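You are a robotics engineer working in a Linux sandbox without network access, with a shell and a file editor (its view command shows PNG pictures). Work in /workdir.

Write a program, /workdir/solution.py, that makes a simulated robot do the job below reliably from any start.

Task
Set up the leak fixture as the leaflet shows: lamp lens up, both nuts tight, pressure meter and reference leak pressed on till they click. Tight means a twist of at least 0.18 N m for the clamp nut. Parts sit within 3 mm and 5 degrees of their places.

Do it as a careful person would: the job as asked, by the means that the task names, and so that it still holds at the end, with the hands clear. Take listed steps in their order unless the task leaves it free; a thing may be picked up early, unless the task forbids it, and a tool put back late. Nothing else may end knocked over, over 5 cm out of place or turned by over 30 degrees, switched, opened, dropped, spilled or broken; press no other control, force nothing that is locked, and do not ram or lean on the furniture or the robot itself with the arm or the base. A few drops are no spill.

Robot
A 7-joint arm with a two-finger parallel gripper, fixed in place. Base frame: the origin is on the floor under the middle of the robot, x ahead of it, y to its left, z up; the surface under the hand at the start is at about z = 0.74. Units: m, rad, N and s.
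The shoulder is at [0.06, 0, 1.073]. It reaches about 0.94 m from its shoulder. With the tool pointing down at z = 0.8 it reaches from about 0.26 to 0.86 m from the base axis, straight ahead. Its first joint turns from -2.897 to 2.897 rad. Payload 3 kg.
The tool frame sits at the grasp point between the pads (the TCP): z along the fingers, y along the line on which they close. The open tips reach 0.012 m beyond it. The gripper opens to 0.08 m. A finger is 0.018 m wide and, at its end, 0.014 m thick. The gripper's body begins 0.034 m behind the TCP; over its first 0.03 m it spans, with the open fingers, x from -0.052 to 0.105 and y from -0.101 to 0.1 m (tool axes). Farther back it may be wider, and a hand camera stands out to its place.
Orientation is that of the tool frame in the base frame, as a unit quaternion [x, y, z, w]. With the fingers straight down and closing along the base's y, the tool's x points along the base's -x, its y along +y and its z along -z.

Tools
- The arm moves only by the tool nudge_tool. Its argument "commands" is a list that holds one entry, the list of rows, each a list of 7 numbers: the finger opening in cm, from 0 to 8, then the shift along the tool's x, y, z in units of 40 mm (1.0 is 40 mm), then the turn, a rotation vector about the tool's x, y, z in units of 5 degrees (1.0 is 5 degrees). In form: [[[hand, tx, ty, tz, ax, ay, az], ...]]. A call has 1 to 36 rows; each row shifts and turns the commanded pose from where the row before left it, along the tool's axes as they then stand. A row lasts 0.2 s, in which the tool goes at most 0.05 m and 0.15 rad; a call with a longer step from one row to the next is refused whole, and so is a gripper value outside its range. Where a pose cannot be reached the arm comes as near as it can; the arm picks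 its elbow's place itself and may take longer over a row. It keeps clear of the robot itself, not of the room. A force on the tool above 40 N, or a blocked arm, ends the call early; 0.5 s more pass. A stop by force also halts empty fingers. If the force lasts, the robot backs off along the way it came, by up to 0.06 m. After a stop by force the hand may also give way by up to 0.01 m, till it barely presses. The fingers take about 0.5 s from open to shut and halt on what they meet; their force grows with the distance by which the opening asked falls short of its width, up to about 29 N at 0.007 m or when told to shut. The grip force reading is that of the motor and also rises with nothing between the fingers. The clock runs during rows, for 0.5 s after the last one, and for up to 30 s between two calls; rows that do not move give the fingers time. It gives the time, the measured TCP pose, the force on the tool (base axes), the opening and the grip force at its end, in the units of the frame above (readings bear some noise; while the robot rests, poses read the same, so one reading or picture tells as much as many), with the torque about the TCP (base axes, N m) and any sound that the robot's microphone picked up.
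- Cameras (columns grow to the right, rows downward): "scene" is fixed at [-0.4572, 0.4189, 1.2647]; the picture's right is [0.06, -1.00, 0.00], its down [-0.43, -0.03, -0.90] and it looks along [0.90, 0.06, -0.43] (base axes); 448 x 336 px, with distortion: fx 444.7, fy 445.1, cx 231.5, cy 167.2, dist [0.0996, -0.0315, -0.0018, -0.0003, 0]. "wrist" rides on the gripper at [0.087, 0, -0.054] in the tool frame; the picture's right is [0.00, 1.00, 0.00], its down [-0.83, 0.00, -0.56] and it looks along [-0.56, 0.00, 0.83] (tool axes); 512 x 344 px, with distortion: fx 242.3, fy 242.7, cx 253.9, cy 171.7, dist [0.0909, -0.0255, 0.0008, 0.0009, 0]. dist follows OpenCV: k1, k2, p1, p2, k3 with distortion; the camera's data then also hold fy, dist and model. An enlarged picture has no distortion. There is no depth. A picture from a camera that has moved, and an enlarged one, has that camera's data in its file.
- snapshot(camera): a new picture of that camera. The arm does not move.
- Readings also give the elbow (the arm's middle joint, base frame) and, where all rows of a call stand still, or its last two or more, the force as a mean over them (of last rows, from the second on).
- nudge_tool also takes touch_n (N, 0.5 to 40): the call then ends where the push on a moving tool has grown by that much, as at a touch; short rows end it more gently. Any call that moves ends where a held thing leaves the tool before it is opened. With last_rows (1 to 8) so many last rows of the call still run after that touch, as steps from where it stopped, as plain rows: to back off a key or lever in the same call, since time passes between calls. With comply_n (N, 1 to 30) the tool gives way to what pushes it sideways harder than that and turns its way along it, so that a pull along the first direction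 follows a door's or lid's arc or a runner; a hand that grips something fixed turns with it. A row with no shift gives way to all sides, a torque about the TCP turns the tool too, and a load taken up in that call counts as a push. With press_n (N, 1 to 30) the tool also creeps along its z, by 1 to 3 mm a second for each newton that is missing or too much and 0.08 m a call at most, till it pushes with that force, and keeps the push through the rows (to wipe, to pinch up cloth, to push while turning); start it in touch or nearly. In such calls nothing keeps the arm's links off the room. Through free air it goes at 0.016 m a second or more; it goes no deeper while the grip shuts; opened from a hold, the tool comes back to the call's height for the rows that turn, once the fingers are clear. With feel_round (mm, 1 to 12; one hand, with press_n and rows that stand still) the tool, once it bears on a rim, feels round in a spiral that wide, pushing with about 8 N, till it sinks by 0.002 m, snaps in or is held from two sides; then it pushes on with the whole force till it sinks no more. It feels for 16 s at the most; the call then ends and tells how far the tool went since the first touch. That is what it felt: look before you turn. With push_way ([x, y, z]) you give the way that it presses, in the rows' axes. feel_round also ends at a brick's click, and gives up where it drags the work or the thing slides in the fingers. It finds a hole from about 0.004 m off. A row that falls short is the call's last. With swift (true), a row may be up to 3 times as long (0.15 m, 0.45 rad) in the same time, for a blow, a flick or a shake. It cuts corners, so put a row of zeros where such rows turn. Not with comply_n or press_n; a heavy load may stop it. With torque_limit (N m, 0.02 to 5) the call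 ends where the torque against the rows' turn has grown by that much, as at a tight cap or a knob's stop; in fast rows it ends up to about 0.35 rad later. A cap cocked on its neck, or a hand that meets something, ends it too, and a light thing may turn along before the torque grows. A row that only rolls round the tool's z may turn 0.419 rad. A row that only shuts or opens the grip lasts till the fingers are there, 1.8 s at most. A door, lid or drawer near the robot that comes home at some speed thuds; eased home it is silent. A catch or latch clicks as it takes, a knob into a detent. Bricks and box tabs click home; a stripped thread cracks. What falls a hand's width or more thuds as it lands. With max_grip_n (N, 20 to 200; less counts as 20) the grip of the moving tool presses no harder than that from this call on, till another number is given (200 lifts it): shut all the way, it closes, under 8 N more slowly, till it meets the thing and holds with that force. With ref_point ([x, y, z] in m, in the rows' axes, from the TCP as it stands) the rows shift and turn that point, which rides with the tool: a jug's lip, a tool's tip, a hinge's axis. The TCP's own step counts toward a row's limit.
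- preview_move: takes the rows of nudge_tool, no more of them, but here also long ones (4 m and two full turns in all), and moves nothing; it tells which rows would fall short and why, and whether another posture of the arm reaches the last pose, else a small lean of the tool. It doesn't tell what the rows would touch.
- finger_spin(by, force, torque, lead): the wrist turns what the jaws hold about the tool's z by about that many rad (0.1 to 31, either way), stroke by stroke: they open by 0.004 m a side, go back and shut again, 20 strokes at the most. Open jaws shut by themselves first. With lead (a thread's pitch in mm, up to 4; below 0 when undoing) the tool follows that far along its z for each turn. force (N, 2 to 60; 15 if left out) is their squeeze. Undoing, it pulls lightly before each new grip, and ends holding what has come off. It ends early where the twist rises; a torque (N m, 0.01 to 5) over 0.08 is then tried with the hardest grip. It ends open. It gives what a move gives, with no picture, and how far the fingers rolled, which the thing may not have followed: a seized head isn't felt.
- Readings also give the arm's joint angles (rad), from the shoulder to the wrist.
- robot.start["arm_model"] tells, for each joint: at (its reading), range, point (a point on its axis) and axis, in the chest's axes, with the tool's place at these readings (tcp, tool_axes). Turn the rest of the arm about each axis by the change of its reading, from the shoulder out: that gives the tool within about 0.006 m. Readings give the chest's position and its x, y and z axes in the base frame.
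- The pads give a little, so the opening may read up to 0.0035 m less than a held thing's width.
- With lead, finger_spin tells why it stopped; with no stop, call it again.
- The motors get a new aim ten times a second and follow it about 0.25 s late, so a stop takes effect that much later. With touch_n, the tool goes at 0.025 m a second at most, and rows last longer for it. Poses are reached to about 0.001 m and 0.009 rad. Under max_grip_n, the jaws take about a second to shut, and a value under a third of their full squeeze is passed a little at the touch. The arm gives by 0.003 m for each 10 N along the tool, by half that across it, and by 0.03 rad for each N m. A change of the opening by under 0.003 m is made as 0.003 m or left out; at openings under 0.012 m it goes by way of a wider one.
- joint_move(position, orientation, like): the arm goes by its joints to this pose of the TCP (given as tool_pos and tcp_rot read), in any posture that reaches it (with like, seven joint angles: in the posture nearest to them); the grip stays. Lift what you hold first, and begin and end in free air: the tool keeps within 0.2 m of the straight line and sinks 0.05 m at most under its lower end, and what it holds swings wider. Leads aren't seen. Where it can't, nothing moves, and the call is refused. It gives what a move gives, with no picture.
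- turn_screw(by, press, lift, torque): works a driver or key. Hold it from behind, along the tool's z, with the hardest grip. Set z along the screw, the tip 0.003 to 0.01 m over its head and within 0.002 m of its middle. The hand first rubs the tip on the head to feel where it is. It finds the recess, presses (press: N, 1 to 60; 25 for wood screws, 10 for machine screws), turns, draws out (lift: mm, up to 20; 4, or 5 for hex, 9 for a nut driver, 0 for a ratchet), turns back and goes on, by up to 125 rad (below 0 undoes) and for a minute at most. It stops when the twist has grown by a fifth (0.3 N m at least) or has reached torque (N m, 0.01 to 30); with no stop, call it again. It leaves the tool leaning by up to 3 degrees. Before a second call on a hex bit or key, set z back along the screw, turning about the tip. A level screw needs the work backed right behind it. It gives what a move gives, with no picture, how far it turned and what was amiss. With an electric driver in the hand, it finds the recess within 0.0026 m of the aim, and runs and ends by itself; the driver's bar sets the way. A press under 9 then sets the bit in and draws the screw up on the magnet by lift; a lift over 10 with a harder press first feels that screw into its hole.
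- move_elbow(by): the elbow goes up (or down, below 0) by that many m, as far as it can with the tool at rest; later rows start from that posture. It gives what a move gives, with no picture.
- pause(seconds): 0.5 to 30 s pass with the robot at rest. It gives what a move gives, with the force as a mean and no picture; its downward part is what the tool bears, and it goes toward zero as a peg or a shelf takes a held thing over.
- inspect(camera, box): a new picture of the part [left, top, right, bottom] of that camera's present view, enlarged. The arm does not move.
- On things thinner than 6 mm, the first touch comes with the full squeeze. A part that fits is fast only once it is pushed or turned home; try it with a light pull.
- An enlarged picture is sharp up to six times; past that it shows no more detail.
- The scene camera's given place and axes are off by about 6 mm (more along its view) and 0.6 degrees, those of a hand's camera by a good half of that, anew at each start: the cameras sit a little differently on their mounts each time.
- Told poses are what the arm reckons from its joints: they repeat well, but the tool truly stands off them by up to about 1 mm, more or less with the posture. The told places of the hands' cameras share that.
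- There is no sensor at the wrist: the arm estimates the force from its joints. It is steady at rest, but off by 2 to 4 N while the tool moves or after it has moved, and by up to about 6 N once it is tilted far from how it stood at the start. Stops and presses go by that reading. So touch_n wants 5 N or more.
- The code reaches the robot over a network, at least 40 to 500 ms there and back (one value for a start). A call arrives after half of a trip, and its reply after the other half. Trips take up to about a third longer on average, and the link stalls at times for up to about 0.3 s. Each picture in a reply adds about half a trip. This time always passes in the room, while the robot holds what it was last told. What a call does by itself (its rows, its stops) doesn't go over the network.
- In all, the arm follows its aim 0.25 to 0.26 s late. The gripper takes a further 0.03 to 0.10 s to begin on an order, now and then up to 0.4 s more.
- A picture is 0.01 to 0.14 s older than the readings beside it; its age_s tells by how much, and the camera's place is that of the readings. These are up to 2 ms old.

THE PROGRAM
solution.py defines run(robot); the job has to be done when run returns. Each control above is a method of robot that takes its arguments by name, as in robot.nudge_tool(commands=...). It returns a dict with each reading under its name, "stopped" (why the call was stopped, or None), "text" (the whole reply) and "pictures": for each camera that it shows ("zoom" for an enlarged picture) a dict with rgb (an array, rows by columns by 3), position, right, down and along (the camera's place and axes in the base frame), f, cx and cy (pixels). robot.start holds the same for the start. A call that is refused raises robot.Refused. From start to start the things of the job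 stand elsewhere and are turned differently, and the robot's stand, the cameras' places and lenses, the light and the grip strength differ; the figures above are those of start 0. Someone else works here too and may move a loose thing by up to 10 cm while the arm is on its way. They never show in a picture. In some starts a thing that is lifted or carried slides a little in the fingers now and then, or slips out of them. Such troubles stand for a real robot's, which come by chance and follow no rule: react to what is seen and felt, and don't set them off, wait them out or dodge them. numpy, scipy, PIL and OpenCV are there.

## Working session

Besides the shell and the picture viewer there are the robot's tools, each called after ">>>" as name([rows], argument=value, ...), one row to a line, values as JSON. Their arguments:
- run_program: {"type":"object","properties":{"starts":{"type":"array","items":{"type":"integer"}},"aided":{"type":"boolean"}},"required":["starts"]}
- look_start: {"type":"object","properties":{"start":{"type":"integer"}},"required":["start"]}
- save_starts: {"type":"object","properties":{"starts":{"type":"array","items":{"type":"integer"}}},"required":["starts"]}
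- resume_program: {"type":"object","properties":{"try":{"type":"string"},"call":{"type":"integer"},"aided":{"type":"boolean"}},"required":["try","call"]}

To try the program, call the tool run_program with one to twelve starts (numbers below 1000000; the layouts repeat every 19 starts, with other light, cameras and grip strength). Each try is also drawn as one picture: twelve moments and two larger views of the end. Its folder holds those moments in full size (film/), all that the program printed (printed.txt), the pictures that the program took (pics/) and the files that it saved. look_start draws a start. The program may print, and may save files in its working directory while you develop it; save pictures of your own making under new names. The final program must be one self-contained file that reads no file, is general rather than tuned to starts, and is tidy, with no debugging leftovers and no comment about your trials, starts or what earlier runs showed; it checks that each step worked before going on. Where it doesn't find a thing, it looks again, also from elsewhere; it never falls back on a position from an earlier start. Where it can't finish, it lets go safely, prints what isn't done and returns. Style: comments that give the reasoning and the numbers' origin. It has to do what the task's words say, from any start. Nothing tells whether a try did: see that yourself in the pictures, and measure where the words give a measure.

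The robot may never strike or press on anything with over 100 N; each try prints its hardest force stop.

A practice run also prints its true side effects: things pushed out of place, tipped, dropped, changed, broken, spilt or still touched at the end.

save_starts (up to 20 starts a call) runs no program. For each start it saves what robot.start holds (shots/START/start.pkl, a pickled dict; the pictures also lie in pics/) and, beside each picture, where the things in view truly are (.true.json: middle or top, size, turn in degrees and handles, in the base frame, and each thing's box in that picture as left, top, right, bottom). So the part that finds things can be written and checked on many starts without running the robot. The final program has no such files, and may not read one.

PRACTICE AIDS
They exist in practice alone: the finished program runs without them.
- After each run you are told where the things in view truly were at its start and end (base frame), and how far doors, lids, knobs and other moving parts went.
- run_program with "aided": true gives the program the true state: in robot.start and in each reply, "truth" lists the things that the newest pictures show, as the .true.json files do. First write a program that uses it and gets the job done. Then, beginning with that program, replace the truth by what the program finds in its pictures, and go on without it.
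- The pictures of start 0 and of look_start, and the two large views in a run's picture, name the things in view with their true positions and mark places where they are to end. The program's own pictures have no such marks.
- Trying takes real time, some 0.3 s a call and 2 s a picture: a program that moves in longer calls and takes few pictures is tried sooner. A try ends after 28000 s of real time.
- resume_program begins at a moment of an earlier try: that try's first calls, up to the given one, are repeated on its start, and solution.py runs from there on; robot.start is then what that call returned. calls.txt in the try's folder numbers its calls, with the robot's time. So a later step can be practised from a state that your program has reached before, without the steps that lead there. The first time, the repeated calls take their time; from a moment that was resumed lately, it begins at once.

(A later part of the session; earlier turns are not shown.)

```bash
cd /workdir && cat src/h_job.py
```

```text
# ---------------------------------------------------------------------------
# Taking parts and putting them in place.
# ---------------------------------------------------------------------------

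HOVER = 60.0  # from this far above its grip, the camera sees a part whole, clear of the fingers
CLICKING = (METER, LEAK)
TIGHT = 0.3   # N m: well over the 0.18 asked for, and under the 0.45 at which the fingers slip


class Hands:
    def __init__(self, bench):
        self.bench, self.arm, self.planner = bench, bench.arm, Planner(bench)
        self.thing = self.hold = None  # what is in the fingers, and its pose in the tool frame
        self.rest = None               # how that lay on the mat
        self.visited = None            # the last place to which a part was carried

    def install(self, place):
        """Fit the part that belongs in a place. False if it only had to be laid ready for that."""
        return self.has_settled(place) or self.fetch(place) and self.put_in(place)

    def is_holding(self):
        return self.thing is not None and self.arm.opening > self.thing.kind.width / 2

    def recover(self, place):
        """Get the hand empty and into the clear."""
        if self.is_holding():
            return self.lay_aside(place)
        if self.thing is not None:
            self.thing.pose = self.arm.pose @ self.hold
            self.bench.forget(self.thing)
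            self.thing = self.hold = None
        self.arm.move(raised(self.arm.pose, 50), 12.0)
        self.arm.unbend()

    def withdraw(self):
        """End with an empty hand, well above the work. What is still held is lowered till it rests."""
        arm, bench = self.arm, self.bench
        if self.is_holding():
            arm.move(raised(arm.pose, bench.table - arm.pose[2, 3]), 4.0, touch_n=6)
            self.let_go()
        arm.move(raised(arm.pose, 50), 12.0)
        arm.jaws = 80.0
        bench.travel(bench.station(arm.outward(arm.pose[:3, 3]), 420))

    # -- taking

    def fetch(self, place):
        """Take a part for a place. Where it lies badly for that, lay it elsewhere instead and return False."""
        things = self.bench.loose(place.kind)
        for goal in (place, None):
            grip, cost, thing = min(((*self.planner.grip(thing, goal), thing) for thing in things), key=lambda plan: plan[1])
            if grip is not None:
                dbg('plan', thing.kind.name, goal is not None, grip.family, grip.skew, round(cost), 'r', round(self.arm.radius(thing.middle())))  #D
                self.take(thing, grip)
                if goal is None:
                    self.lay_aside(place)
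                return goal is not None
        self.draw_near(things[0])
        return False

    def draw_near(self, thing):
        """No grip reaches the part: press the shut fingertips on its top and draw it over the mat."""
        arm, bench = self.arm, self.bench
        tool, way = self.planner.draw(thing)
        arm.jaws, planned = 0.0, thing.pose
        bench.travel(raised(tool, HOVER))
        bench.note(arm.look())
        if not bench.gauge(thing) or gap(thing.pose, planned) > 10:
            raise Trouble('it is not where it was')
        arm.move(raised(thing.pose @ inv(planned) @ tool, 6), 12.0)
        arm.press(8, 6)
        snap('drag0')  #D
        arm.nudge([shift(*part * way) @ arm.aim for part in np.linspace(0, 1, 21)[1:]], press_n=8,
                  push_way=(-UP @ arm.aim[:3, :3]).tolist())
        snap('drag1')  #D
        dbg('drawn', way.round(), arm.force, tail())  #D
        arm.aim = arm.pose
        arm.move(raised(arm.pose, HOVER), 12.0)
        thing.pose = shift(*way) @ thing.pose
        bench.gauge(thing)

    def take(self, thing, grip):
        arm, bench, kind = self.arm, self.bench, thing.kind
        planned, arm.jaws = thing.waist(), grip.opening
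        self.planner.tried.append(grip.tool)
        bench.travel(raised(grip.tool, HOVER))
        bench.note(arm.look())
        if not bench.gauge(thing):
            raise Trouble('it is not where it was')
        change = thing.waist() @ inv(planned)
        tool = change @ grip.tool
        error = six_of(inv(grip.tool) @ tool)
        if (np.linalg.norm(error[:3]) > 15 or np.linalg.norm(error[3:]) > 12
                or bench.room(tool, kind.width, grip.opening, thing, 6.0 * (kind is RING)) < 4):
            raise Trouble('it has to be taken another way')
        closed = change @ grip.tool @ grip.hold  # where it will be once the jaws have shut
        if kind is RING:
            self.straddle(tool, grip.drag, thing)
        else:
            self.descend(tool, thing)
        self.thing, self.rest, thing.rest = thing, thing.rest, None
        self.hold = inv(arm.pose) @ (closed if grip.skew or kind is RING else thing.pose)
        arm.clicked = False
        arm.set_jaws(0, max_grip_n=20 if kind is RING else 200)
        dbg('closed', round(arm.opening, 1), arm.reply['grip_force'], arm.force)  #D
        if abs(arm.opening + 0.7 - kind.width) > min(3.0, kind.width / 2):  # the pads give a little
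            thing.rest, self.thing = self.rest, None
            arm.set_jaws(grip.opening)
            raise Trouble('the fingers did not shut on it')
        arm.move(raised(arm.aim, 12), 6.0)
        if not self.gauge_hold():
            raise Trouble('it sits badly in the fingers')

    def descend(self, tool, thing):
        """Come down round a part, and centre on it by a last look."""
        arm = self.arm
        arm.move(raised(tool, 26), 16.0)
        if not arm.move(tool, 4.0, touch_n=8) and arm.pose[2, 3] > tool[2, 3] + 2.5:
            raise Trouble('the fingers met something')
        picture = arm.look(surround(thing.solids(), 8))
        outline = unhidden(thing.kind.outline, thing.pose, self.bench.solids(but=thing))
        pose, score = fit(outline, [picture], thing.pose, [2, 2, 0.5, 0, 0, 2])
        log('close', (pose - thing.pose)[:3, 3].round(2), six_of(inv(tool) @ arm.pose).round(2), round(score, 2))  #D
        if score > SURE:
            error = (tool - arm.pose + pose - thing.pose)[:3, 3]
            thing.pose = pose
            if abs(error @ tool[:3, 0]) > 1.5 or abs(error[2]) > 1.2:
                arm.move(shift(*error) @ arm.aim)
        elif score < SURE / 2 and thing.rest is not None:  # on the fixture, a nut may hide it
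            raise Trouble('it is not between the fingers')

    def straddle(self, tool, drag, ring):
        """Get a finger on each side of the ring's wall, draw that aside, and go deeper if there is room."""
        arm = self.arm
        start = shift(*-drag) @ tool
        inner = min(placed(fingers(13, 13)[::2], start), key=lambda tip: gap(tip.pose, ring.pose))
        above = max(0.0, ring.pose[2, 3] + 1.5 - lowest([inner])) * drag.any()
        arm.move(raised(start, above + 8), 12.0)
        arm.line_up(raised(start, above + 8), [1.5, 1.5, 1.0], 2)
        arm.move(raised(arm.aim, -8), 2.0, touch_n=6)
        arm.move(shift(*drag) @ arm.aim, 4.0)
        arm.move(raised(arm.aim, -above), 1.5, touch_n=6)

    def gauge_hold(self):
        """Measure how the part sits in the fingers, where it may have slid and swung. False if that isn't clear."""
        arm, kind = self.arm, self.thing.kind
        picture = arm.look(surround(placed(kind.solids, arm.pose @ self.hold), 10))
        self.thing.pose = guess = arm.pose @ self.hold
        pads = arm.pose @ shift(z=PAD)
        best = SURE
        for swings, reach in (((0,), 1.5), (range(-20, 21, 4), 9.0)):
            spins = range(-10, 10, 2) if kind is NUT else (0,)
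            poses = [pads @ turn(y=swing) @ inv(pads) @ guess @ turn(z=spin) for swing in swings for spin in spins]
            pose = search(kind.outline, [picture], poses, grid(reach, reach / 9, pads[:3, 0], pads[:3, 2]), reach / 12)
            about = shift(*pose[:3, 3]) @ turn(*six_of(pads)[3:]) if kind is RING else pads
            pose, score = fit(kind.outline, [picture], pose, [2, 2, 2, 2, 3, 2], 3.0, about)
            log('hold', (inv(arm.pose) @ pose)[:3, 3].round(2), six_of(inv(pads) @ pose @ inv(guess) @ pads).round(2), round(score, 2), round(arm.opening, 1))  #D
            if score > best:
                best, self.thing.pose, self.hold = score, pose, inv(arm.pose) @ pose
            if best > CERTAIN:
                break
        dbg('hold', round(best, 2), six_of(inv(pads) @ self.thing.pose @ inv(guess) @ pads).round(1)) if best < CERTAIN or np.abs(six_of(inv(pads) @ self.thing.pose @ inv(guess) @ pads)).max() > 2.5 else 0  #D
        return best > SURE

    # -- putting

    def carry(self, pose):
        self.bench.travel(pose @ inv(self.hold), placed(self.thing.kind.solids, self.hold), self.thing, 24.0)
        return self.gauge_hold()

    def let_go(self):
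        arm, thing = self.arm, self.thing
        arm.unload()
        thing.pose = arm.pose @ self.hold
        self.thing = self.hold = None
        arm.set_jaws(thing.kind.width + 10)
        arm.move(raised(arm.aim, 45), 12.0)

    def lay_aside(self, place):
        """Set the held part down on the mat."""
        arm, bench, thing = self.arm, self.bench, self.thing
        rest = UPRIGHT if self.rest is None or thing.kind is RING else self.rest
        tumbled = thing.kind is not LEAK and tilt_of(rest) > 20
        if tumbled:
            rest = righted(thing.kind, self.hold)
        dbg('aside', round(tilt_of(rest)))  #D
        pose = self.planner.spare_spot(thing, self.hold, rest, place)
        self.carry(raised(pose, FLOOR))
        bench.note(arm.look())
        if clearance(placed(thing.kind.solids, pose), bench.solids(but=thing), 20.0) < 20:
            raise Trouble('something has come in the way')
        arm.move(raised(pose, 9) @ inv(self.hold), 12.0)
        arm.move(raised(pose, -4) @ inv(self.hold), 2.0, touch_n=6)
        self.let_go()
        thing.pose, thing.rest = pose, rest
        if tumbled:  # it falls the rest of the way, and has to be looked at afresh
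            bench.forget(thing)
        else:
            bench.gauge(thing)

    def put_in(self, place):
        """Carry the held part over its place, measure both again there, fit it, and see that it sits right."""
        bench, thing, self.visited = self.bench, self.thing, place
        for _ in range(3):
            yaw = self.planner.delivery(thing, self.hold, place)[0]
            if yaw is None or not self.carry(raised(bench.seat(place) @ turn(z=yaw), place.lead + 14)):
                raise Trouble('it sits badly in the fingers')
            bench.gauge_fixture([2, 2, 1.5, 0.3, 0.3, 0.4])
            home = bench.seat(place) @ turn(z=yaw)
            if self.hook(place, home) if thing.kind is RING else self.insert(place, home):
                break
        else:
            raise Trouble('it does not go home')
        self.let_go()
        if not self.check(thing, place, yaw):
            raise Trouble('it does not sit right')
        return True

    def has_settled(self, place):
        """A part that went missing at its place, or sat askew there, may yet have slid home."""
        arm, bench, kind = self.arm, self.bench, place.kind
        astray = [thing for thing in bench.things if thing.kind is kind and thing.rest is None and not thing.place]
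        if place is not self.visited or kind in CLICKING or not (astray or kind in bench.missing()):
            return False
        seat = bench.seat(place)
        if not astray:
            astray.append(Thing(kind, seat, None))
            bench.things += astray
        arm.jaws = 53.0  # 1.5 mm clear of the collar on either side
        bench.travel(raised(seat, kind.waist + 65) @ hand(90))
        if kind is RING and is_coloured(RING, arm.look(surround(placed(kind.solids, seat), 15)), raised(seat, 6)):
            self.tamp(astray[0], seat)
        return self.check(astray[0], place, 0.0)

    def tamp(self, ring, seat):
        """The ring hangs on the collar's rim: push it down with a fingertip on either side, twice, crosswise."""
        arm, bench = self.arm, self.bench
        bench.gauge_fixture([2, 2, 1.5, 0.3, 0.3, 0.4])
        for facing in (55, 125):  # any more crosswise, and the hand would meet the posts
            tool = raised(bench.seat(self.visited), RING_HEIGHT + 13) @ hand(facing)
            arm.move(raised(tool, 45), 16.0)
            arm.move(raised(tool, 18), 8.0)
            arm.line_up(raised(tool, 18), [0.7, 0.7, 2.0], 3)
            arm.move(raised(arm.aim, -18), 2.0, touch_n=8)
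            dbg('tamp', (arm.pose - tool)[:3, 3].round(1), arm.force)  #D
            arm.move(raised(tool, 45), 12.0)
        ring.pose = seat

    def line_up(self, pose, tolerance, tries):
        tool = pose @ inv(self.hold)
        self.arm.move(tool, 6.0)
        self.arm.line_up(tool, [tolerance, tolerance, 2.0], tries)

    def insert(self, place, home):
        """Press the part home along its guides, whose tapers lead it in from 1.5 to 2.5 mm off. True if it got there."""
        arm, clicks = self.arm, place.kind in CLICKING
        self.line_up(raised(home, place.lead + 2), 0.7, 4)
        log('free', arm.force)  #D
        arm.press(9 if place.kind in (NUT, LAMP) else 12, place.lead + 2)
        self.gauge_hold()
        entered = self.thing.pose[2, 3] < home[2, 3] + (place.lead / 2 if clicks else place.play + 3.5)
        dbg('in', self.report(home), arm.force)  #D
        for newtons in (24, 30) if clicks and entered else ():  # the couplings click at 15 to 20 N
            if not arm.clicked:
                arm.press(newtons, 0)
                dbg('pressed', arm.force, arm.clicked)  #D
        return entered and (arm.clicked or not clicks)

    def hook(self, place, home):
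        """The inner finger can't pass the collar's rim. So dip the ring's far side over the collar, come down till
        that finger touches the rim, draw the far side snug, and let the ring fall the rest of the way."""
        arm, toward = self.arm, turn(z=bearing((inv(self.hold) @ shift(z=PAD))[:3, 3]))
        tips = lowest(placed(fingers(4, 4), inv(self.hold))) - 1
        tilt = 4.0 - tips  # a degree lowers the far side by a millimetre: it goes 4 mm under the fingertips
        tilted = home @ toward @ shift(x=-1.5) @ turn(y=-tilt) @ inv(toward)
        self.line_up(raised(tilted, place.lead + tilt / 2 + 2.5), 0.7, 5)
        arm.move(raised(arm.aim, -9), 1.5, touch_n=6)
        arm.move(raised(shift(*2.7 * (home @ toward)[:3, 0]) @ arm.pose, 0.5), 1.0)
        self.gauge_hold()  #D
        dbg('hook', round(tilt, 1), self.report(home))  #D
        return True

    def check(self, thing, place, yaw):
        """Measure a part that has been let go. It counts as fitted if it sits well within what the task allows."""
        home = self.bench.fixture @ place.seat @ turn(z=yaw)
        picture = self.arm.look(surround(placed(thing.kind.solids, home), 15))
        thing.pose, score = self.bench.refit(thing, picture, [home, thing.pose])
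        dbg('PLACED', thing.kind.name, self.report(home, thing), round(score, 2))  #D
        error = six_of(inv(home) @ thing.pose)[:3] / [1, 1, 2 if thing.kind is NUT else 1]  # a nut sinks till its thread bites
        if thing.kind in CLICKING and (score < SURE or np.linalg.norm(error) < 5):
            thing.pose, thing.place = home, place  # its click has told that more surely than a picture can
        elif score < SURE:
            self.bench.forget(thing)
        elif np.linalg.norm(error) < 2.4 and tilt_of(inv(home) @ thing.pose) < 4:
            thing.place = place
        return thing.place is place

    def report(self, home, thing=None):  #D
        pose = (thing or self.thing).pose  #D
        facing = turn(z=self.arm.split(self.arm.pose)[6])  #D
        return np.r_[(pose - home)[:3, 3] @ facing[:3, :3], six_of(inv(facing) @ pose @ inv(home) @ facing)[3:]].round(1)  #D

    # -- screwing

    def tighten(self, place):
        """Run a nut down with the fingers and tighten it. True if it then bears on the bar."""
        arm, bench = self.arm, self.bench
        nut = next(thing for thing in bench.things if thing.place is place)
        stud = np.r_[place.seat[:2, 3], BAR_SEAT + 15.2]

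        def grip():
            return shift(*apply(bench.fixture, stud)[:2], nut.pose[2, 3] + 19.5) @ hand(arm.outward(nut.middle()))

        arm.jaws = 42.0
        bench.travel(raised(grip(), 32))
        bench.gauge_fixture([2, 2, 1.5, 0.3, 0.3, 0.4])
        for _ in range(6):  # the thread takes six turns, a call about three
            arm.move(grip(), 5.0 if arm.pose[2, 3] > grip()[2, 3] + 10 else 16.0)
            arm.line_up(grip(), [0.7, 0.7, 1.5], 3)
            rolled, tight = arm.spin(TIGHT)
            nut.pose = raised(nut.pose, -rolled / (2 * np.pi) * PITCH)
            pose, score = bench.refit(nut, arm.look(surround(nut.solids(), 8)), [nut.pose])
            nut.pose = pose if score > SURE else nut.pose
            height = nut.pose[2, 3] - apply(bench.fixture, stud)[2]
            dbg('spun', rolled, tight, round(height, 1), round(score, 2), tail())  #D
            if tight:
                break
        arm.move(raised(arm.aim, 40), 12.0)
        return tight and height < 1.5
```

```bash
cd /workdir && cat src/h_run.py src/f_bench.py
```

```text
# ---------------------------------------------------------------------------
# The job.
# ---------------------------------------------------------------------------

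TRIES = 12


def steps_of(hands):
    """The leaflet's steps in their order: a name, the place it concerns, and a function that tells if it worked."""
    steps = [('find the base plate and the parts', None, hands.bench.explore)]
    for place in PLACES:
        steps.append((f'fit the {place.name}', place, partial(hands.install, place)))
        if place is NUT_PLACES[-1]:  # the second nut settles the bar, so the first is gone over again
            steps += [(f'{verb} the {nut.name}', nut, partial(hands.tighten, nut))
                      for verb, nut in zip(('tighten', 'tighten', 'retighten'), NUT_PLACES * 2)]
    return steps


def persist(hands, name, place, action):
    """Do a step, starting it over whenever something goes wrong."""
    troubled = False
    for _ in range(TRIES):
        try:
            if troubled:
                hands.recover(place)
            troubled = False
            if action():
                return
        except (Trouble, hands.arm.robot.Refused) as trouble:
            print(f'{name}: {trouble}')
            dbg('TROUBLE', trouble)  #D
            troubled = True
    raise Failure(f'{TRIES} tries came to nothing')


def run(robot):
    hands = Hands(Bench(Arm(robot)))
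    steps = steps_of(hands)
    try:
        while steps:
            persist(hands, *steps[0])
            steps.pop(0)
        print('The fixture is set up.')
    except Failure as failure:
        print(f'Stopped: {failure}. Not done: {"; ".join(name for name, _, _ in steps)}.')
    for _ in range(3):
        try:
            return hands.withdraw()
        except (Trouble, robot.Refused) as trouble:
            print(f'withdraw: {trouble}')


# ---------------------------------------------------------------------------
# The bench: what stands where, and how to get about among it.
# ---------------------------------------------------------------------------

TABLE = 740.0   # from the robot's description; the fixture's outline refines it
FLOOR = 50.0    # travel at least this high: it clears any loose part, wherever it has been moved
MARGIN = 12.0   # and this far from everything known
SURE = 0.55     # the share of an outline that has to lie on edges ...
CERTAIN = 0.78  # ... and the share that only the right thing, in the right pose, comes up to


@dataclass(eq=False)
class Thing:
    kind: Kind
    pose: np.ndarray
    rest: np.ndarray  # how it rests on the mat; None in the hand and on the fixture
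    place: object = None  # once it has been fitted

    def solids(self):
        return placed(self.kind.solids, self.pose)

    def middle(self):
        return self.solids()[0].pose[:3, 3]

    def waist(self):
        """The frame in which it is gripped: z up, and x along it if it is oblong or lies on its side."""
        frame = self.pose @ shift(z=self.kind.waist)
        if self.kind.period == 180:
            return frame
        return shift(*frame[:3, 3]) @ turn(z=bearing(frame[:3, 2]) * is_lying(frame))

    def has_tumbled(self):
        """Only the leak, which is laid out on its side, is stood up on the way to its place."""
        return self.kind is not LEAK and tilt_of(self.pose) > 20


class Bench:
    def __init__(self, arm):
        self.arm = arm
        self.table = TABLE
        self.fixture = self.leaflet = self.rest = None
        self.things = []
        self.views = []       # whole views from above, to tell where the mat is bare
        self.last_seen = None  # where a part was when it went missing

    # -- keeping clear

    def solids(self, but=None):
        fixed = ((FIXTURE, self.fixture), (LEAFLET, self.leaflet), (REST, self.rest))
        return ([solid for solids, pose in fixed if pose is not None for solid in placed(solids, pose)]
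                + [solid for thing in self.things if thing is not but for solid in thing.solids()])

    def hand_solids(self, tool):
        wrist = shift(*apply(tool, [0, 0, -207]))
        back = unit(np.cross(tool[:3, 2], np.cross(self.arm.shoulder - wrist[:3, 3], tool[:3, 2])))
        wrist[:3, :3] = np.stack([back, np.cross(tool[:3, 2], back), tool[:3, 2]], 1)
        return placed(HAND, tool) + placed(WRIST, wrist)

    def room(self, tool, narrow, wide, thing, play=0.0):
        """The clearance of a hand that takes or lets go of a thing. The fingers, whose size is known
        closely, count 5 mm more, may come close to the mat, and may stop short by `play`."""
        others = self.solids(but=thing)
        body, tips = self.hand_solids(tool), placed(fingers(narrow, wide), raised(tool, play))
        return min(clearance(body, others, 15.0), lowest(body) - self.table, clearance(tips, others, 10.0) + 5,
                   15.0 if lowest(tips) > self.table + 0.5 else 0.0)

    def travel(self, goal, load=(), but=None, pace=32.0):
        """Go up, across as low as is safe, and down. `load` is the held solids in the tool frame."""
        arm = self.arm
        path = arm.between(arm.aim, goal, 15.0)
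        others = self.solids(but)
        load = [*load, *fingers(min(arm.opening, arm.jaws or 80), max(arm.opening, arm.jaws))]
        lifts = []
        for row in path:
            moving = self.hand_solids(joined(row)) + placed(load, joined(row))
            lift = max(0.0, self.table + FLOOR - lowest(moving))
            while lift < 300 and clearance(placed(moving, shift(z=lift)), others, MARGIN) < MARGIN:
                lift += 10.0
            lifts.append(lift)
        # Hold each height for a step on either side, and ramp between heights at 45 degrees.
        steps = np.abs(np.subtract.outer(range(len(path)), range(len(path))))
        across = path.copy()
        across[:, 2] = np.max(path[:, 2] + lifts - 15.0 * (steps - 1).clip(0), axis=1)
        across[:, 2] = np.maximum(across[:, 2], path[:, 2])
        log('travel', np.round(across[::4, 2] - self.table).astype(int)) if across[:, 2].min() < 1000 else 0  #D
        if not arm.follow(np.vstack([path[:1], across, path[-1:]]), pace):
            raise Trouble('the arm was stopped on its way')

    # -- finding things

    def station(self, outward, radius, height=430.0):
        """A pose from which the camera looks down on the mat, the fingers out of the way on the far side."""
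        attitude = hand(outward, -12)
        eye = self.arm.shoulder * [1, 1, 0] + radius * heading(outward) + (self.table + height) * UP
        return shift(*(eye - (attitude @ self.arm.camera)[:3, 3])) @ attitude

    def find_fixture(self):
        """Go over the middle of the mat as the scene camera shows it, and look round from there."""
        arm = self.arm
        rows, columns = arm.robot.start['pictures']['scene']['rgb'].shape[:2]
        scene = Picture(arm.robot.inspect(camera='scene', box=[0, 0, columns, rows])['pictures']['zoom'])
        mat, ways = colours(scene)['mat'], np.arange(-120, 121, 5)
        foot = arm.shoulder * [1, 1, 0] + self.table * UP
        weights = [share(scene, mat, foot + np.outer(range(450, 850, 20), heading(way))) + 1e-6 for way in ways]
        middle = np.average(ways, weights=weights)
        calibrated = False
        for aside, radius in ((0, 420), (0, 530), (25, 530), (-25, 530), (50, 500), (-50, 500)):
            arm.jaws = 80.0 if calibrated else 50.0
            self.travel(self.station(middle + aside, radius))
            calibrated = calibrated or arm.calibrate()
            pose = spot_fixture(arm.look(), self.table) if calibrated else None
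            if pose is not None:
                self.fixture = pose
                if self.gauge_fixture([5, 5, 5, 0, 0, 1.5]):
                    self.table = self.fixture[2, 3]
                    return
                self.fixture = None
        raise Failure('the base plate was not found')

    def gauge_fixture(self, slack, hiding=()):
        """Measure the fixture again from here. The arm's reckoning is off by up to half a degree,
        differently in each posture, so only a measure from close by is good for fitting a part."""
        picture = self.arm.look(surround(placed(FIXTURE[:1], self.fixture), 10))
        picture = picture.without([solid.grown(1.5) for thing in self.things for solid in thing.solids()])
        pose, score = fit(fixture_outline, [picture], self.fixture, slack, 3.0, self.fixture)
        dbg('fixture', six_of(inv(self.fixture) @ pose).round(2), round(score, 2))  #D
        if score < SURE:
            return False
        for thing in self.things:
            if thing.place:
                thing.pose = pose @ inv(self.fixture) @ thing.pose
        self.fixture = pose
        return True

    def seat(self, place):
        """The ring, the lamp and the bell centre on the nest, which has 0.6 mm of play on its dowels."""
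        pose = self.fixture @ place.seat
        for thing in self.things:
            if thing.kind is NEST and thing.place and place.kind in (RING, LAMP, BELL):
                pose[:2, 3] = thing.pose[:2, 3]
        return pose

    def missing(self, things=None):
        """The kinds of part that are lacking among some things, or among all that are known."""
        kinds = [thing.kind for thing in (self.things if things is None else things)]
        return [kind for kind in KINDS if kinds.count(kind) < (2 if kind is NUT else 1)]

    def unfitted(self):
        return self.missing([thing for thing in self.things if thing.place])

    def forget(self, thing):
        self.things.remove(thing)
        self.last_seen = thing.middle()

    def survey(self, wanted):
        """Look over the mat, from more and more places, till these kinds of part have been found."""
        arm = self.arm
        out = arm.outward(self.fixture[:3, 3])
        stations = [(out + aside, radius, height) for aside, radius, height in (
            (0, 530, 430), (28, 530, 430), (-28, 530, 430), (0, 400, 430),
            (-45, 460, 430), (-14, 620, 340), (14, 620, 340), (45, 460, 430))]
        if self.last_seen is not None:  # the camera looks 22 degrees outward
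            stations.insert(0, (arm.outward(self.last_seen), np.clip(arm.radius(self.last_seen) - 130, 380, 620), 340))
        arm.jaws = 80.0
        for station in stations:
            self.travel(self.station(*station))
            self.views.append(arm.look())
            if self.leaflet is None or len(self.views) <= 3:
                pose, score = spot_leaflet(self.views, self.fixture)
                self.leaflet = pose if score > 0.4 else self.leaflet
            self.note(self.views[-1])
            if not set(wanted) & set(self.missing()) and self.leaflet is not None and len(self.views) >= 3:
                return

    def explore(self):
        if self.fixture is None:
            self.find_fixture()
        self.survey(KINDS)
        return True

    def loose(self, kind):
        """The parts of a kind that are still to be fitted."""
        if kind in self.missing():
            self.survey([kind])
        things = [thing for thing in self.things if thing.kind is kind and not thing.place]
        if not things:
            raise Failure(f'the {kind.name} was not found')
        return things

    def note(self, wide):
        """Enlarge each patch of a whole view that no known thing explains, and see which part it is."""
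        tried = []
        for kind in self.unfitted():
            view = wide.without([solid.grown(4) for solid in self.solids() if kind is not RING or not self.is_rest(solid)])
            masks = colours(view)
            for point in candidates(kind, view, masks, self.table):
                around = point + [(kind.span / 2 + 22) * heading(way) for way in range(0, 360, 20)]
                if (share(view, masks['mat'], around) > 0.25 and self.arm.radius(point) < 950
                        and steepness(view.camera[:3, 3] - point, 0) > 0.4  # at a flat angle the mat glares
                        and not any(np.linalg.norm(point - other) < 15 for other in tried)):
                    self.identify(kind, point)
                    tried += [point] if 'grey' in kind.colours else []

    def is_rest(self, solid):
        return self.rest is not None and gap(solid.pose, self.rest) < 1e-6 and solid.rounding == 0

    def identify(self, kind, point):
        size = max(solid.half.max() for solid in kind.solids) + 28
        picture = self.arm.look(point + box_corners([[-size, -size, 0], [size, size, 35]]))
        hiding = placed(FIXTURE, self.fixture) + [s for thing in self.things if thing.rest is None for s in thing.solids()]
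        picture = picture.without([solid.grown(1) for solid in hiding if solid.distance(point[None]) < size])
        rivals = [rival for rival in self.unfitted() if rival.colours[0] == kind.colours[0]]
        found = [(*locate(rival, rest, picture, point, 18.0), rival, rest) for rival in rivals for rest in rival.rests]

        def merit(entry):
            # In doubt, a part rests as it was laid out. The lamp's plain underside fits its top nearly as well.
            _, score, kind, rest = entry
            return score + (score > SURE and rest is kind.rests[0]) * (0.25 if kind is LAMP else 0.04)

        pose, score, kind, rest = max(found, key=merit)
        log('identify', [(k.name, round(tilt_of(r)), round(float(s), 2)) for _, s, k, r in found if s > 0.3], six_of(pose @ inv(rest)).round(1))  #D
        if score < SURE:
            return
        same = sorted((thing for thing in self.things if thing.kind is kind and thing.rest is not None),
                      key=lambda thing: gap(thing.pose, pose))
        if same and (gap(same[0].pose, pose) < 15 or kind not in self.missing() and score > CERTAIN):
            same[0].pose, same[0].rest = pose, rest
        elif kind in self.missing():
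            self.things.append(Thing(kind, pose, rest))
        if kind is RING:
            self.gauge_rest(picture, pose)

    def gauge_rest(self, picture, ring):
        """A ring that lies high is on its rest, which shows as a block that hides the mat."""
        foot = shift(*ring[:2, 3], ring[2, 3] - REST_HEIGHT)
        if ring[2, 3] > self.table + REST_HEIGHT / 2 and (self.rest is None or not 6 < gap(self.rest, ring) < 20):
            points, covered = surround(REST, -1), ~colours(picture)['mat']
            poses = [foot @ turn(z=yaw) for yaw in range(0, 180, 2)]
            shares = np.array([share(picture, covered, apply(pose, points)) for pose in poses])
            self.rest = poses[gaussian_filter1d(shares, 2.0, mode='wrap').argmax()]
            log('rest', six_of(self.rest).round(1), shares.max().round(2))  #D

    def gauge(self, thing):
        """Measure a loose part from close by. If it isn't there any more, forget it and return False."""
        kind, before = thing.kind, thing.pose
        picture = self.arm.look(surround(thing.solids(), 16))
        if thing.rest is None:
            thing.pose, score = self.refit(thing, picture, [thing.pose])
        else:
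            points, eye = surround(thing.solids(), 0)[::7], picture.camera[:3, 3]
            picture = picture.without([s.grown(1) for s in self.solids(but=thing)
                                       if hidden(points, eye, [s]).any() and not (kind is RING and self.is_rest(s))])
            point, lying = np.r_[(before @ inv(thing.rest))[:2, 3], self.table], is_lying(before)
            yaws = bearing(before[:3, 2 * lying]) + np.arange(-10, 11, 2.0) if lying or kind.period == 180 else None
            thing.pose, score, thing.rest = best_of((*locate(kind, rest, picture, point, 14.0, yaws), rest)
                                                    for rest in (kind.rests if kind is RING else [thing.rest]))
        dbg('gauge', kind.name, six_of(inv(before) @ thing.pose).round(1), round(score, 2))  #D
        if score < SURE:
            self.forget(thing)
        elif kind is RING and thing.rest is not None:
            self.gauge_rest(picture, thing.pose)
        return score >= SURE

    def refit(self, thing, picture, guesses):
        """The pose of a part on the fixture, from the best of some guesses, and its score."""
        kind = thing.kind
        outline = unhidden(kind.outline, guesses[0], self.solids(but=thing))
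        if kind is NUT:
            guesses = [search(outline, [picture], [guess @ turn(z=yaw) for yaw in range(-10, 10, 2)],
                              grid(5, 0.5, UP, 0 * UP), 0.4) for guess in guesses]
        return best_of(fit(outline, [picture], guess, [2, 2, 3, 2, 2, 2]) for guess in guesses)

    def is_bare(self, points):
        """Whether a view from above has shown nothing but mat at these points."""
        return any(share(view, colours(view)['mat'], points) > 0.97 for view in self.views
                   if view.shows(view.project(points)).all())
```

```bash
cd /workdir && cat src/y_debug.py src/z_full.py src/z_t.py src/z_dev.py tmp/ed.py; cat runs/041_start9/calls.txt | tail -50 | cut -c1-160; ls runs/041_start9 runs/043_start9
```

```text
import pickle, time
_ARM=[]
def dbg(*a):
    with open('dbg.txt','a') as f: print('%6.1f'%(_ARM[0].reply['clock'] if _ARM else 0),*a,file=f)
    log(*a)
def log(*a):
    with open('log.txt','a') as f: print('%6.1f'%(_ARM[0].reply['clock'] if _ARM else 0),*a,file=f)
np.set_printoptions(suppress=True,linewidth=200)
_init=Arm.__init__
def _init2(self,robot):
    _init(self,robot);_ARM[:]=[self]
Arm.__init__=_init2
_fit=fit;FITS=[]
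def fit(outline,pictures,pose,*a,**k):
    r=_fit(outline,pictures,pose,*a,**k)
    if outline is not leaflet_outline:
        p=pictures[0]
        FITS.append(dict(p=dict(p.__dict__,rgb=p.rgb.astype(np.uint8)),outline=outline.__name__ if outline.__name__!='seen' else [c.cell_contents.__name__ for c in outline.__closure__ if callable(c.cell_contents)][0],start=pose,pose=r[0],score=r[1],clock=_ARM[0].reply['clock'],args=a))
    return r
def dump(**k):
    pickle.dump(dict(fits=FITS,**k),open('log.pkl','wb'))
def snap(name,box=((-45,-60,-10),(45,60,45))):
    arm=_ARM[0];p=arm.look(apply(arm.pose,box_corners(box)) if box else None)
    FITS.append(dict(p=dict(p.__dict__,rgb=p.rgb.astype(np.uint8)),outline=None,name=name,pose=None,score=0,clock=arm.reply['clock']))
def scene(name,size=90):
    arm=_ARM[0];d=arm.scene;c=apply(inv(camera_pose(d)),arm.pose[:3,3]);u=c[:2]/c[2]*d['f']+[d['cx'],d['cy']]
    u=np.clip(u,[size/2,size*3/8],[448-size/2,336-size*3/8]);h=np.array([size/2,size*3/8])
    p=Picture(arm.robot.inspect(camera='scene',box=np.r_[u-h,u+h].round().astype(int).tolist())['pictures']['zoom'])
    FITS.append(dict(p=dict(p.__dict__,rgb=p.rgb.astype(np.uint8)),outline=None,name=name,pose=None,score=0,clock=arm.reply['clock']))
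def tail(reply=None):
    t=(reply or _ARM[0].reply)['text'].split('chest axes')[-1].split('\n',1)
    return ' | '.join(l for l in t[1].split('\n') if not l.startswith('stops so far')) if len(t)>1 else ''
class Counter:
    def __init__(s,robot,n=0): s._r=robot;s.n=n;s.start=robot.start;s.Refused=robot.Refused
    def __getattr__(s,name):
        f=getattr(s._r,name)
        def call(**k):
            s.n+=1
            r=f(**k)
            if name!='inspect': log('#%d'%s.n,name,{a:b for a,b in k.items() if a!='commands'},len(k['commands'][0]) if 'commands' in k else '','->',r.get('clock'),r.get('opening'),r.get('grip_force'),r.get('force'),r.get('torque'),'Q',*np.round(r.get('joint angles',[0]*7),2),'EQ',tail(r))
            return r
        return call
class _P(pickle.Pickler):
    def persistent_id(s,o):
        if isinstance(o,Counter): return ('robot',0)
        if isinstance(o,Kind): return ('kind',KINDS.index(o))
        if isinstance(o,Place): return ('place',PLACES.index(o))
        if isinstance(o,type) and globals().get(o.__name__) is o and o.__module__==__name__: return ('class',o.__name__)
def checkpoint(name,obj):
    n=_ARM[0].robot.n
    with open(f'cp_{name}.pkl','wb') as f: _P(f).dump((n,obj))
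    log('CHECKPOINT',name,n)
def restore(robot,path):
    r=Counter(robot)
    class U(pickle.Unpickler):
        def persistent_load(s,p): return {'robot':lambda k:r,'kind':lambda k:KINDS[k],'place':lambda k:PLACES[k],'class':lambda k:globals()[k]}[p[0]](p[1])
    r.n,obj=U(open('/workdir/runs/'+path,'rb')).load()
    _ARM[:]=[obj.arm]
    return obj
_persist=persist
SPIN=True
def persist(hands,name,place,action):
    names=[s[0] for s in steps_of(hands)]
    if 'tighten' in name and not SPIN: return
    checkpoint(str(names.index(name)),hands)
    _persist(hands,name,place,action)
def steps(hands,first,last=99):
    try:
        for s in steps_of(hands)[first:last]: persist(hands,*s)
    except Failure as f: print('FAILURE',f)
_run=run


def run(robot):
    try: _run(Counter(robot))
    finally: dump()


def run(robot):
    arm=Arm.__new__(Arm);arm.clicked=False;arm.read(robot.start)
    print(arm.joints,six_of(arm.pose).round(1),robot.start['text'][-400:])
    pickle.dump((arm.joints,arm.pose),open('/tmp/jj.pkl','wb'));pickle.dump((arm.joints,arm.pose),open('jj.pkl','wb'))


SPIN=False
def run(robot):
    try: _run(Counter(robot))
    finally: dump()
def sub(f,a,b,n=1):
    f='/workdir/src/'+f;s=open(f).read(); assert s.count(a)>=1,(f,a); assert n!=1 or s.count(a)==1,(f,a,s.count(a)); open(f,'w').write(s.replace(a,b))
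def redo(f,start,end,new):
    f='/workdir/src/'+f;s=open(f).read();assert s.count(start)==1,(start,s.count(start));i=s.index(start);j=s.index(end,i+len(start)) if end else len(s);open(f,'w').write(s[:i]+new+s[j:])
114 148.9 s nudge_tool
115 149.0 s inspect
116 149.1 s inspect
117 150.2 s inspect
118 154.8 s nudge_tool
119 154.9 s inspect
120 155.1 s inspect
121 156.3 s nudge_tool
122 158.7 s nudge_tool
123 158.7 s inspect
124 159.8 s nudge_tool
125 160.9 s nudge_tool
126 161.0 s inspect
127 177.2 s nudge_tool
128 177.3 s inspect
129 177.5 s inspect
130 177.6 s inspect
131 178.4 s inspect
132 179.3 s inspect
133 181.8 s nudge_tool
134 184.2 s nudge_tool
135 184.9 s nudge_tool
136 185.9 s nudge_tool
137 187.5 s nudge_tool
138 190.5 s nudge_tool
139 190.5 s inspect
140 190.7 s inspect
141 195.2 s nudge_tool
142 195.3 s inspect
143 195.5 s inspect
144 196.8 s nudge_tool
145 199.3 s nudge_tool
146 199.4 s inspect
147 200.2 s nudge_tool
148 201.2 s nudge_tool
149 202.3 s nudge_tool
150 202.4 s inspect
151 206.9 s nudge_tool
152 208.4 s nudge_tool
153 209.9 s nudge_tool
154 211.6 s nudge_tool
155 213.1 s nudge_tool
156 214.6 s nudge_tool
157 216.1 s nudge_tool
158 217.5 s nudge_tool
159 219.0 s nudge_tool
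160 220.3 s nudge_tool
161 221.5 s nudge_tool
162 223.2 s nudge_tool
163 224.5 s nudge_tool
runs/041_start9:
calls.txt
dbg.txt
film
film.png
log.pkl
log.txt
pics
printed.txt
solution.py

runs/043_start9:
calls.txt
dbg.txt
film
film.png
log.pkl
log.txt
pics
printed.txt
solution.py
```

```bash
cd /workdir && cat src/a_geom.py src/b_solids.py src/d_find.py
```

```text
import copy
import itertools
from dataclasses import dataclass
from functools import partial

import cv2
import numpy as np
from scipy.ndimage import gaussian_filter1d
from scipy.spatial.transform import Rotation

# ---------------------------------------------------------------------------
# Geometry. Lengths are millimetres and angles degrees throughout; the robot's
# metres are converted where they come in and go out. Poses are 4 x 4 matrices.
# ---------------------------------------------------------------------------

UP = np.array([0.0, 0.0, 1.0])


def shift(x=0.0, y=0.0, z=0.0):
    pose = np.eye(4)
    pose[:3, 3] = x, y, z
    return pose


def turn(x=0.0, y=0.0, z=0.0):
    """The pose of a rotation vector."""
    pose = np.eye(4)
    pose[:3, :3] = Rotation.from_rotvec([x, y, z], degrees=True).as_matrix()
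    return pose


def step(six):
    """The pose of three shifts and a rotation vector."""
    return shift(*six[:3]) @ turn(*six[3:])


def six_of(pose):
    return np.r_[pose[:3, 3], Rotation.from_matrix(pose[:3, :3]).as_rotvec(degrees=True)]


def inv(pose):
    return np.linalg.inv(pose)


def apply(pose, points):
    return np.asarray(points, float) @ pose[:3, :3].T + pose[:3, 3]


def unit(vectors):
    return vectors / np.maximum(np.linalg.norm(vectors, axis=-1, keepdims=True), 1e-9)


def bearing(vector):
    return np.degrees(np.arctan2(vector[1], vector[0]))


def heading(angle):
    return np.array([np.cos(np.radians(angle)), np.sin(np.radians(angle)), 0.0])


def wrap(angle, period=360.0):
    return (angle + period / 2) % period - period / 2


def tilt_of(pose):
    """How far the z axis of a pose leans from upright."""
    return float(np.degrees(np.arccos(np.clip(pose[2, 2], -1, 1))))


def is_lying(pose):
    return 20 < tilt_of(pose) < 160


def gap(a, b):
    """The level distance between two poses."""
    return np.linalg.norm(a[:2, 3] - b[:2, 3])


# ---------------------------------------------------------------------------
# Solids, for keeping clear of things, and the table of parts.
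# ---------------------------------------------------------------------------

class Solid:
    """A box or an upright cylinder, with points every 5 mm along its edges."""

    def __init__(self, low, high, is_round=False, pose=np.eye(4)):
        low, high = np.array(low, float), np.array(high, float)
        self.pose, self.half = pose @ shift(*(low + high) / 2), np.abs(high - low) / 2
        self.rounding = self.half[0] if is_round else 0.0
        if is_round:
            plan = np.array([heading(angle) for angle in range(0, 360, 30)]) * self.half
        else:
            plan = np.array([[1, 1, 0], [-1, 1, 0], [-1, -1, 0], [1, -1, 0]]) * self.half
        foot, top = plan - UP * self.half, plan + UP * self.half
        ends = [*zip(foot, top), *zip(foot, np.roll(foot, 1, 0)), *zip(top, np.roll(top, 1, 0))]
        self.cloud = np.vstack([np.linspace(a, b, int(np.linalg.norm(b - a) / 5) + 2)[:-1] for a, b in ends])

    def at(self, pose):
        other = copy.copy(self)
        other.pose = pose @ self.pose
        return other

    def points(self):
        return apply(self.pose, self.cloud)

    def grown(self, margin):
        return apply(self.pose, self.cloud * (1 + margin / self.half))

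    def distances(self, points):
        """Below zero inside."""
        beyond = np.abs((points - self.pose[:3, 3]) @ self.pose[:3, :3]) - self.half
        side = np.hypot((beyond[..., 0] + self.rounding).clip(0), (beyond[..., 1] + self.rounding).clip(0))
        side += np.minimum(beyond[..., :2].max(-1) + self.rounding, 0) - self.rounding
        return np.hypot(side.clip(0), beyond[..., 2].clip(0)) + np.minimum(np.maximum(side, beyond[..., 2]), 0)

    def distance(self, points):
        return self.distances(points).min()


def cylinder(radius, low, high, x=0.0, y=0.0, pose=np.eye(4)):
    return Solid((x - radius, y - radius, low), (x + radius, y + radius, high), True, pose)


def placed(solids, pose):
    return [solid.at(pose) for solid in solids]


def surround(solids, margin):
    return np.vstack([solid.grown(margin) for solid in solids])


def lowest(solids):
    return min(solid.points()[:, 2].min() for solid in solids)


def clearance(moving, standing, enough):
    """The least distance between two sets of solids, told up to `enough`."""
    least = enough
    for a, b in itertools.product(moving, standing):
        if np.linalg.norm(a.pose[:3, 3] - b.pose[:3, 3]) < np.linalg.norm(a.half) + np.linalg.norm(b.half) + least:
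            least = min(least, a.distance(b.points()), b.distance(a.points()))
    return least


def hidden(points, eye, solids):
    """For each point, whether one of the solids stands within 120 mm of it on the way to the eye."""
    reach = np.minimum(np.geomspace(2.5, 120, 30), np.linalg.norm(eye - points, axis=1)[:, None])
    rays = points[:, None] + reach[..., None] * unit(eye - points)[:, None]
    near = [solid for solid in solids if solid.distance(points) < 120]
    return np.any([solid.distances(rays).min(1) < 0 for solid in near] + [np.zeros(len(points), bool)], 0)


def unhidden(outline, pose, solids):
    """The outline of a thing at about this pose, less what the solids hide of it."""
    solids = placed([solid for solid in solids if solid.distance(pose[None, :3, 3]) < 150], inv(pose))

    def seen(eye):
        rows = outline(eye)
        return rows[~hidden(rows[:, :3], eye, solids)]
    return seen


def finger_boxes(narrow, wide):
    """The room that the fingers take between two openings, as pairs of corners in the tool frame."""
    boxes = []
    for side in (1, -1):
        boxes.append([[-9, side * narrow / 2, -7], [9, side * (wide / 2 + 14.5), 12]])
        boxes.append([[-11, side * (narrow / 2 + 8), -36], [11, side * (wide / 2 + 26), -5]])
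    return np.sort(np.array(boxes, float), axis=1)


def fingers(narrow, wide):
    return [Solid(*box) for box in finger_boxes(narrow, wide)]


# In the tool frame, measured on the scene camera's pictures: the gripper's body, the black box on
# it, the camera and its stalk, and the last link.
HAND = [Solid((-22, -101, -60), (22, 101, -34)), Solid((-33, -103, -105), (33, 103, -60)),
        Solid((-52, -18, -82), (-28, 18, -41)),
        Solid((-15, -14, -28), (15, 14, 1), pose=shift(86.7, 0, -53.3) @ turn(y=-34.2)),
        Solid((-31, -10, -9), (31, 10, 9), pose=shift(55, 0, -80) @ turn(y=-20)),
        cylinder(62, -260, -105)]
# The two links of the wrist, about the point 207 mm behind the TCP; x points back toward the shoulder.
WRIST = [cylinder(60, -135, 135, pose=shift(x=88) @ turn(x=90))]

FIXTURE = [Solid((-110, -78, 0), (110, 44, PLATE_TOP)), Solid((-7, 44, 3), (7, 62, 17))]
for _side in (1, -1):
    FIXTURE += [cylinder(9, PLATE_TOP, BAR_SEAT, _side * POST_X), cylinder(5, BAR_SEAT, STUD_TOP, _side * POST_X),
                cylinder(3, PLATE_TOP, DOWEL_TOP, _side * 35),
                cylinder(11, PLATE_TOP, PORT_TOP, _side * PORT_X, PORT_Y),
                cylinder(4.5, PORT_TOP, NIPPLE_TOP, _side * PORT_X, PORT_Y)]
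LEAFLET, LEAFLET_LEAN = [Solid((-212, 0, 0), (212, 10, 295))], 25.0
REST = [Solid((-35, -15, 0), (35, 15, REST_HEIGHT))]


@dataclass(eq=False)
class Kind:
    name: str
    outline: object
    solids: list
    colours: tuple   # what shows of it from above ...
    area: float      # ... over about so many mm^2
    level: float     # ... at about this height over the mat
    span: float      # its least width seen from above
    period: float    # it looks the same after this turn about its z; 0 if it is round
    width: float     # between the pads
    waist: float     # the pads' middle along its z
    rests: tuple     # its pose from the point on the mat under it: as it is laid out, then as it may fall


def toppled(tilt, middle, height):
    """A rest in which a part leans by `tilt`, and the point `middle` along its z is `height` over the mat."""
    return shift(z=height) @ turn(y=tilt) @ shift(z=-middle)


UPRIGHT = np.eye(4)
# A waist leaves the fingertips 2 mm over whatever is beside the part when it is home; only the lamp is
# held deeper, and slides the last of the way. The nest is held by its collar, the soft ring by its wall.
NEST = Kind('nest', nest_outline, [Solid((-44, -29, 0), (44, 29, NEST_DECK)), cylinder(24.9, NEST_DECK, NEST_TOP)],
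            ('cream',), area=5100, level=15, span=50, period=180, width=49.8, waist=32.5, rests=(UPRIGHT,))
RING = Kind('seal ring', ring_outline, [cylinder(29.4, 0, RING_HEIGHT)],
            ('orange',), area=700, level=16, span=59, period=0, width=4.0, waist=1.5,
            rests=(shift(z=REST_HEIGHT), UPRIGHT))
LAMP = Kind('lamp', lamp_outline, [cylinder(20.9, 0, 34)],
            ('grey', 'black', 'cream'), area=1400, level=19, span=36, period=0, width=41.8, waist=25.0,
            rests=(UPRIGHT, toppled(90, 17, 21), toppled(180, 17, 17)))
BELL = Kind('bell', bell_outline, [cylinder(29, 0, 24.6), cylinder(12, 24.6, 30)],
            ('grey',), area=2600, level=14, span=45, period=0, width=58.0, waist=13.0,
            rests=(UPRIGHT, toppled(90, 12.6, 29), toppled(180, 15, 11)))
BAR = Kind('bar', bar_outline, [Solid((-86, -12, 0), (86, 12, 14))],
           ('blue',), area=4000, level=7, span=24, period=180, width=24.0, waist=7.0, rests=(UPRIGHT,))
NUT = Kind('nut', nut_outline, [cylinder(9, 0, 6.4), cylinder(15.9, 6.4, 20)],
           ('yellow',), area=750, level=13, span=26, period=20, width=31.5, waist=11.0,
           rests=(UPRIGHT, toppled(38, 10, 13), toppled(90, 10, 16), toppled(180, 10, 10)))
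METER = Kind('pressure meter', meter_outline, [cylinder(11, 0, 22), cylinder(19, 22, 39)],
             ('grey', 'blue'), area=1100, level=28, span=28, period=0, width=38.0, waist=28.0,
             rests=(UPRIGHT, toppled(71, 19.5, 16.6), toppled(180, 19.5, 19.5)))
LEAK = Kind('reference leak', leak_outline, [cylinder(11, 0, 44)],
            ('red',), area=850, level=11, span=21, period=0, width=21.5, waist=21.0,
            rests=(toppled(91.3, 20, 10.85), UPRIGHT))
KINDS = (NEST, RING, LAMP, BELL, BAR, NUT, METER, LEAK)


# ---------------------------------------------------------------------------
# Finding things by colour.
# ---------------------------------------------------------------------------

def colours(picture):
    """Masks of the colours that tell the things apart; hue is in degrees, the rest from 0 to 1."""
    hue, purity, value = np.moveaxis(cv2.cvtColor(cv2.GaussianBlur(picture.rgb, (0, 0), 0.7) / 255,
                                                  cv2.COLOR_RGB2HSV), -1, 0)
    hue = wrap(hue - 150) + 150  # from -30 to 330, so that red doesn't straddle the ends
    masks = {
        'mat': (hue > 130) & (hue < 180) & (purity > 0.33),
        'red': (hue < 8) & (purity > 0.5) & (value > 0.2),
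        'orange': (hue >= 8) & (hue < 33) & (purity > 0.42) & (value > 0.2),
        'yellow': (hue >= 33) & (hue < 68) & (purity > 0.5) & (value > 0.3),
        'brass': (hue >= 25) & (hue < 95) & (purity > 0.4) & (value > 0.12),
        'cream': (hue > 35) & (hue < 85) & (purity > 0.1) & (purity < 0.48) & (value > 0.3),
        'blue': (hue > 200) & (hue < 240) & (purity > 0.42) & (value > 0.15),
        'grey': (purity < 0.3) & (value > 0.25),
        'black': (purity < 0.4) & (value <= 0.25),
    }
    return {name: mask & (picture.clear > 0) for name, mask in masks.items()}


def blobs(picture, mask, z, area, narrowest=0.0):
    """The middles of a mask's patches that cover about `area` mm^2 of the level z.

    The mask is first drawn as seen from above, 2 mm to a pixel, and rid of all that is
    narrower than `narrowest`: the tape marks, and the fringes of other things.
    """
    rows, columns = mask.shape
    corners = picture.on_level(list(itertools.product((0, columns), (0, rows))), z)[:, :2]
    corners = corners.clip(picture.camera[:2, 3] - 600, picture.camera[:2, 3] + 600)
    origin, size = corners.min(0), (np.ptp(corners, axis=0) / 2 + 2).astype(int)
    warp = cv2.getPerspectiveTransform(
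        np.float32(list(itertools.product((0, columns), (0, rows // 2)))),
        np.float32((picture.on_level(list(itertools.product((0, columns), (0, rows // 2))), z)[:, :2] - origin) / 2))
    plan = (cv2.warpPerspective(mask.astype(np.float32), warp, size.tolist()) > 0.4).astype(np.uint8)
    plan = cv2.morphologyEx(plan, cv2.MORPH_CLOSE, np.ones((3, 3)))
    disc = cv2.getStructuringElement(cv2.MORPH_ELLIPSE, (int(narrowest / 4) * 2 + 1,) * 2)
    _, _, stats, middles = cv2.connectedComponentsWithStats(cv2.morphologyEx(plan, cv2.MORPH_OPEN, disc))
    sizes = 4 * stats[:, cv2.CC_STAT_AREA] / area
    return [np.r_[origin + 2 * middle, z] for middle, size in zip(middles[1:], sizes[1:]) if 0.35 < size < 3.2]


def share(picture, mask, points):
    """The share of these points that show the mask's colour."""
    pixels = picture.project(points)
    u, v = np.round(pixels[picture.shows(pixels, 1)]).astype(int).T
    return mask[v, u].sum() / len(points)


def spot_fixture(picture, table):
    """A red and a blue disc, 160 mm apart on a grey plate."""
    masks = colours(picture)
    face = np.array([[x, y, PLATE_TOP] for x in range(-100, 101, 20) for y in range(-70, 41, 15)], float)
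    best, best_score = None, 0.5
    for red in blobs(picture, masks['red'], table + 25, 300):
        for blue in blobs(picture, masks['blue'], table + 25, 300):
            if abs(np.linalg.norm(red - blue) - 2 * PORT_X) < 14:
                pose = shift(*((red + blue) / 2 - 25 * UP)) @ turn(z=bearing(red - blue)) @ shift(y=-PORT_Y)
                if share(picture, masks['grey'], apply(pose, face)) > 0.7:
                    pose, score = fit(fixture_outline, [picture], pose, [9, 9, 6, 0, 0, 3], 5.0)
                    if score > best_score:
                        best, best_score = pose, score
    return best


def spot_leaflet(pictures, fixture):
    """It stands behind the fixture, facing the same way."""
    poses = [fixture @ shift(y=220) @ turn(z=yaw) @ turn(x=-LEAFLET_LEAN) for yaw in np.arange(-15, 16, 2.0)]
    pose = search(leaflet_outline, pictures, poses, grid(30, 1, 5 * fixture[:3, 0], 3 * fixture[:3, 1])[::2], 4.0)
    return fit(leaflet_outline, pictures, pose, [8, 8, 0, 0, 0, 3], 8.0)


def mask_of(kind, masks):
    return np.any([masks[name] for name in kind.colours], 0)


def candidates(kind, picture, masks, table):
    """The places on the mat where a patch has about a part's colour and size."""
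    mask = mask_of(kind, masks)
    narrowest = 0 if kind is RING else 0.58 * kind.span
    return [point - kind.level * UP for point in blobs(picture, mask, table + kind.level, kind.area, narrowest)]


def is_coloured(kind, picture, pose):
    """Whether the picture has a part's colour where it would be: the seal ring's outline is much like the bell's."""
    covered = (picture.clear > 0) & (picture.without([surround(placed(kind.solids, pose), -1)]).clear == 0)
    return mask_of(kind, colours(picture))[covered].sum() > {RING: 0.12, METER: 0.3, LEAK: 0.3}.get(kind, 0.5) * covered.sum()


def shows_tip(picture, pose):
    """Whether the colour bears out which end of the leak is its tip: the end that faces the camera shows brass or not."""
    tip_faces = apply(inv(pose), picture.camera[:3, 3])[2] > 22
    end = apply(pose, grid(5, 1.0) + 43 * tip_faces * UP)
    log('brass', tip_faces, round(share(picture, colours(picture)['brass'], end), 2))  #D
    return (share(picture, colours(picture)['brass'], end) > 0.08) == tip_faces


def locate(kind, rest, picture, point, reach, yaws=None):
    """A part that rests this way within `reach` of a point on the mat: its pose, and how well the picture bears that out."""
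    lying = is_lying(rest)
    if yaws is None:
        yaws = np.arange(0, 360 if lying else max(kind.period, 1), 10.0 if lying else 2.0 if kind is BAR else 4.0)
    spins = (0, 7, 14) if kind is NUT and lying else (0,)
    poses = [shift(*point) @ turn(z=yaw) @ rest @ turn(z=spin) for yaw in yaws for spin in spins]
    poses = [search(kind.outline, [picture], poses, grid(reach, 2.0))]
    if lying and kind in (LAMP, BELL, LEAK):  # their two ends have much the same outline
        poses.append(poses[0] @ inv(rest) @ turn(z=180) @ rest)
    if lying and kind is LEAK:
        poses = [max(poses, key=partial(shows_tip, picture))]
    pose, score = best_of(fit(kind.outline, [picture], pose, [3, 3, 1.5, 0, 0, 4], 2.0, shift(*(pose @ inv(rest))[:3, 3]))
                          for pose in poses)
    return pose, score * is_coloured(kind, picture, pose)
```

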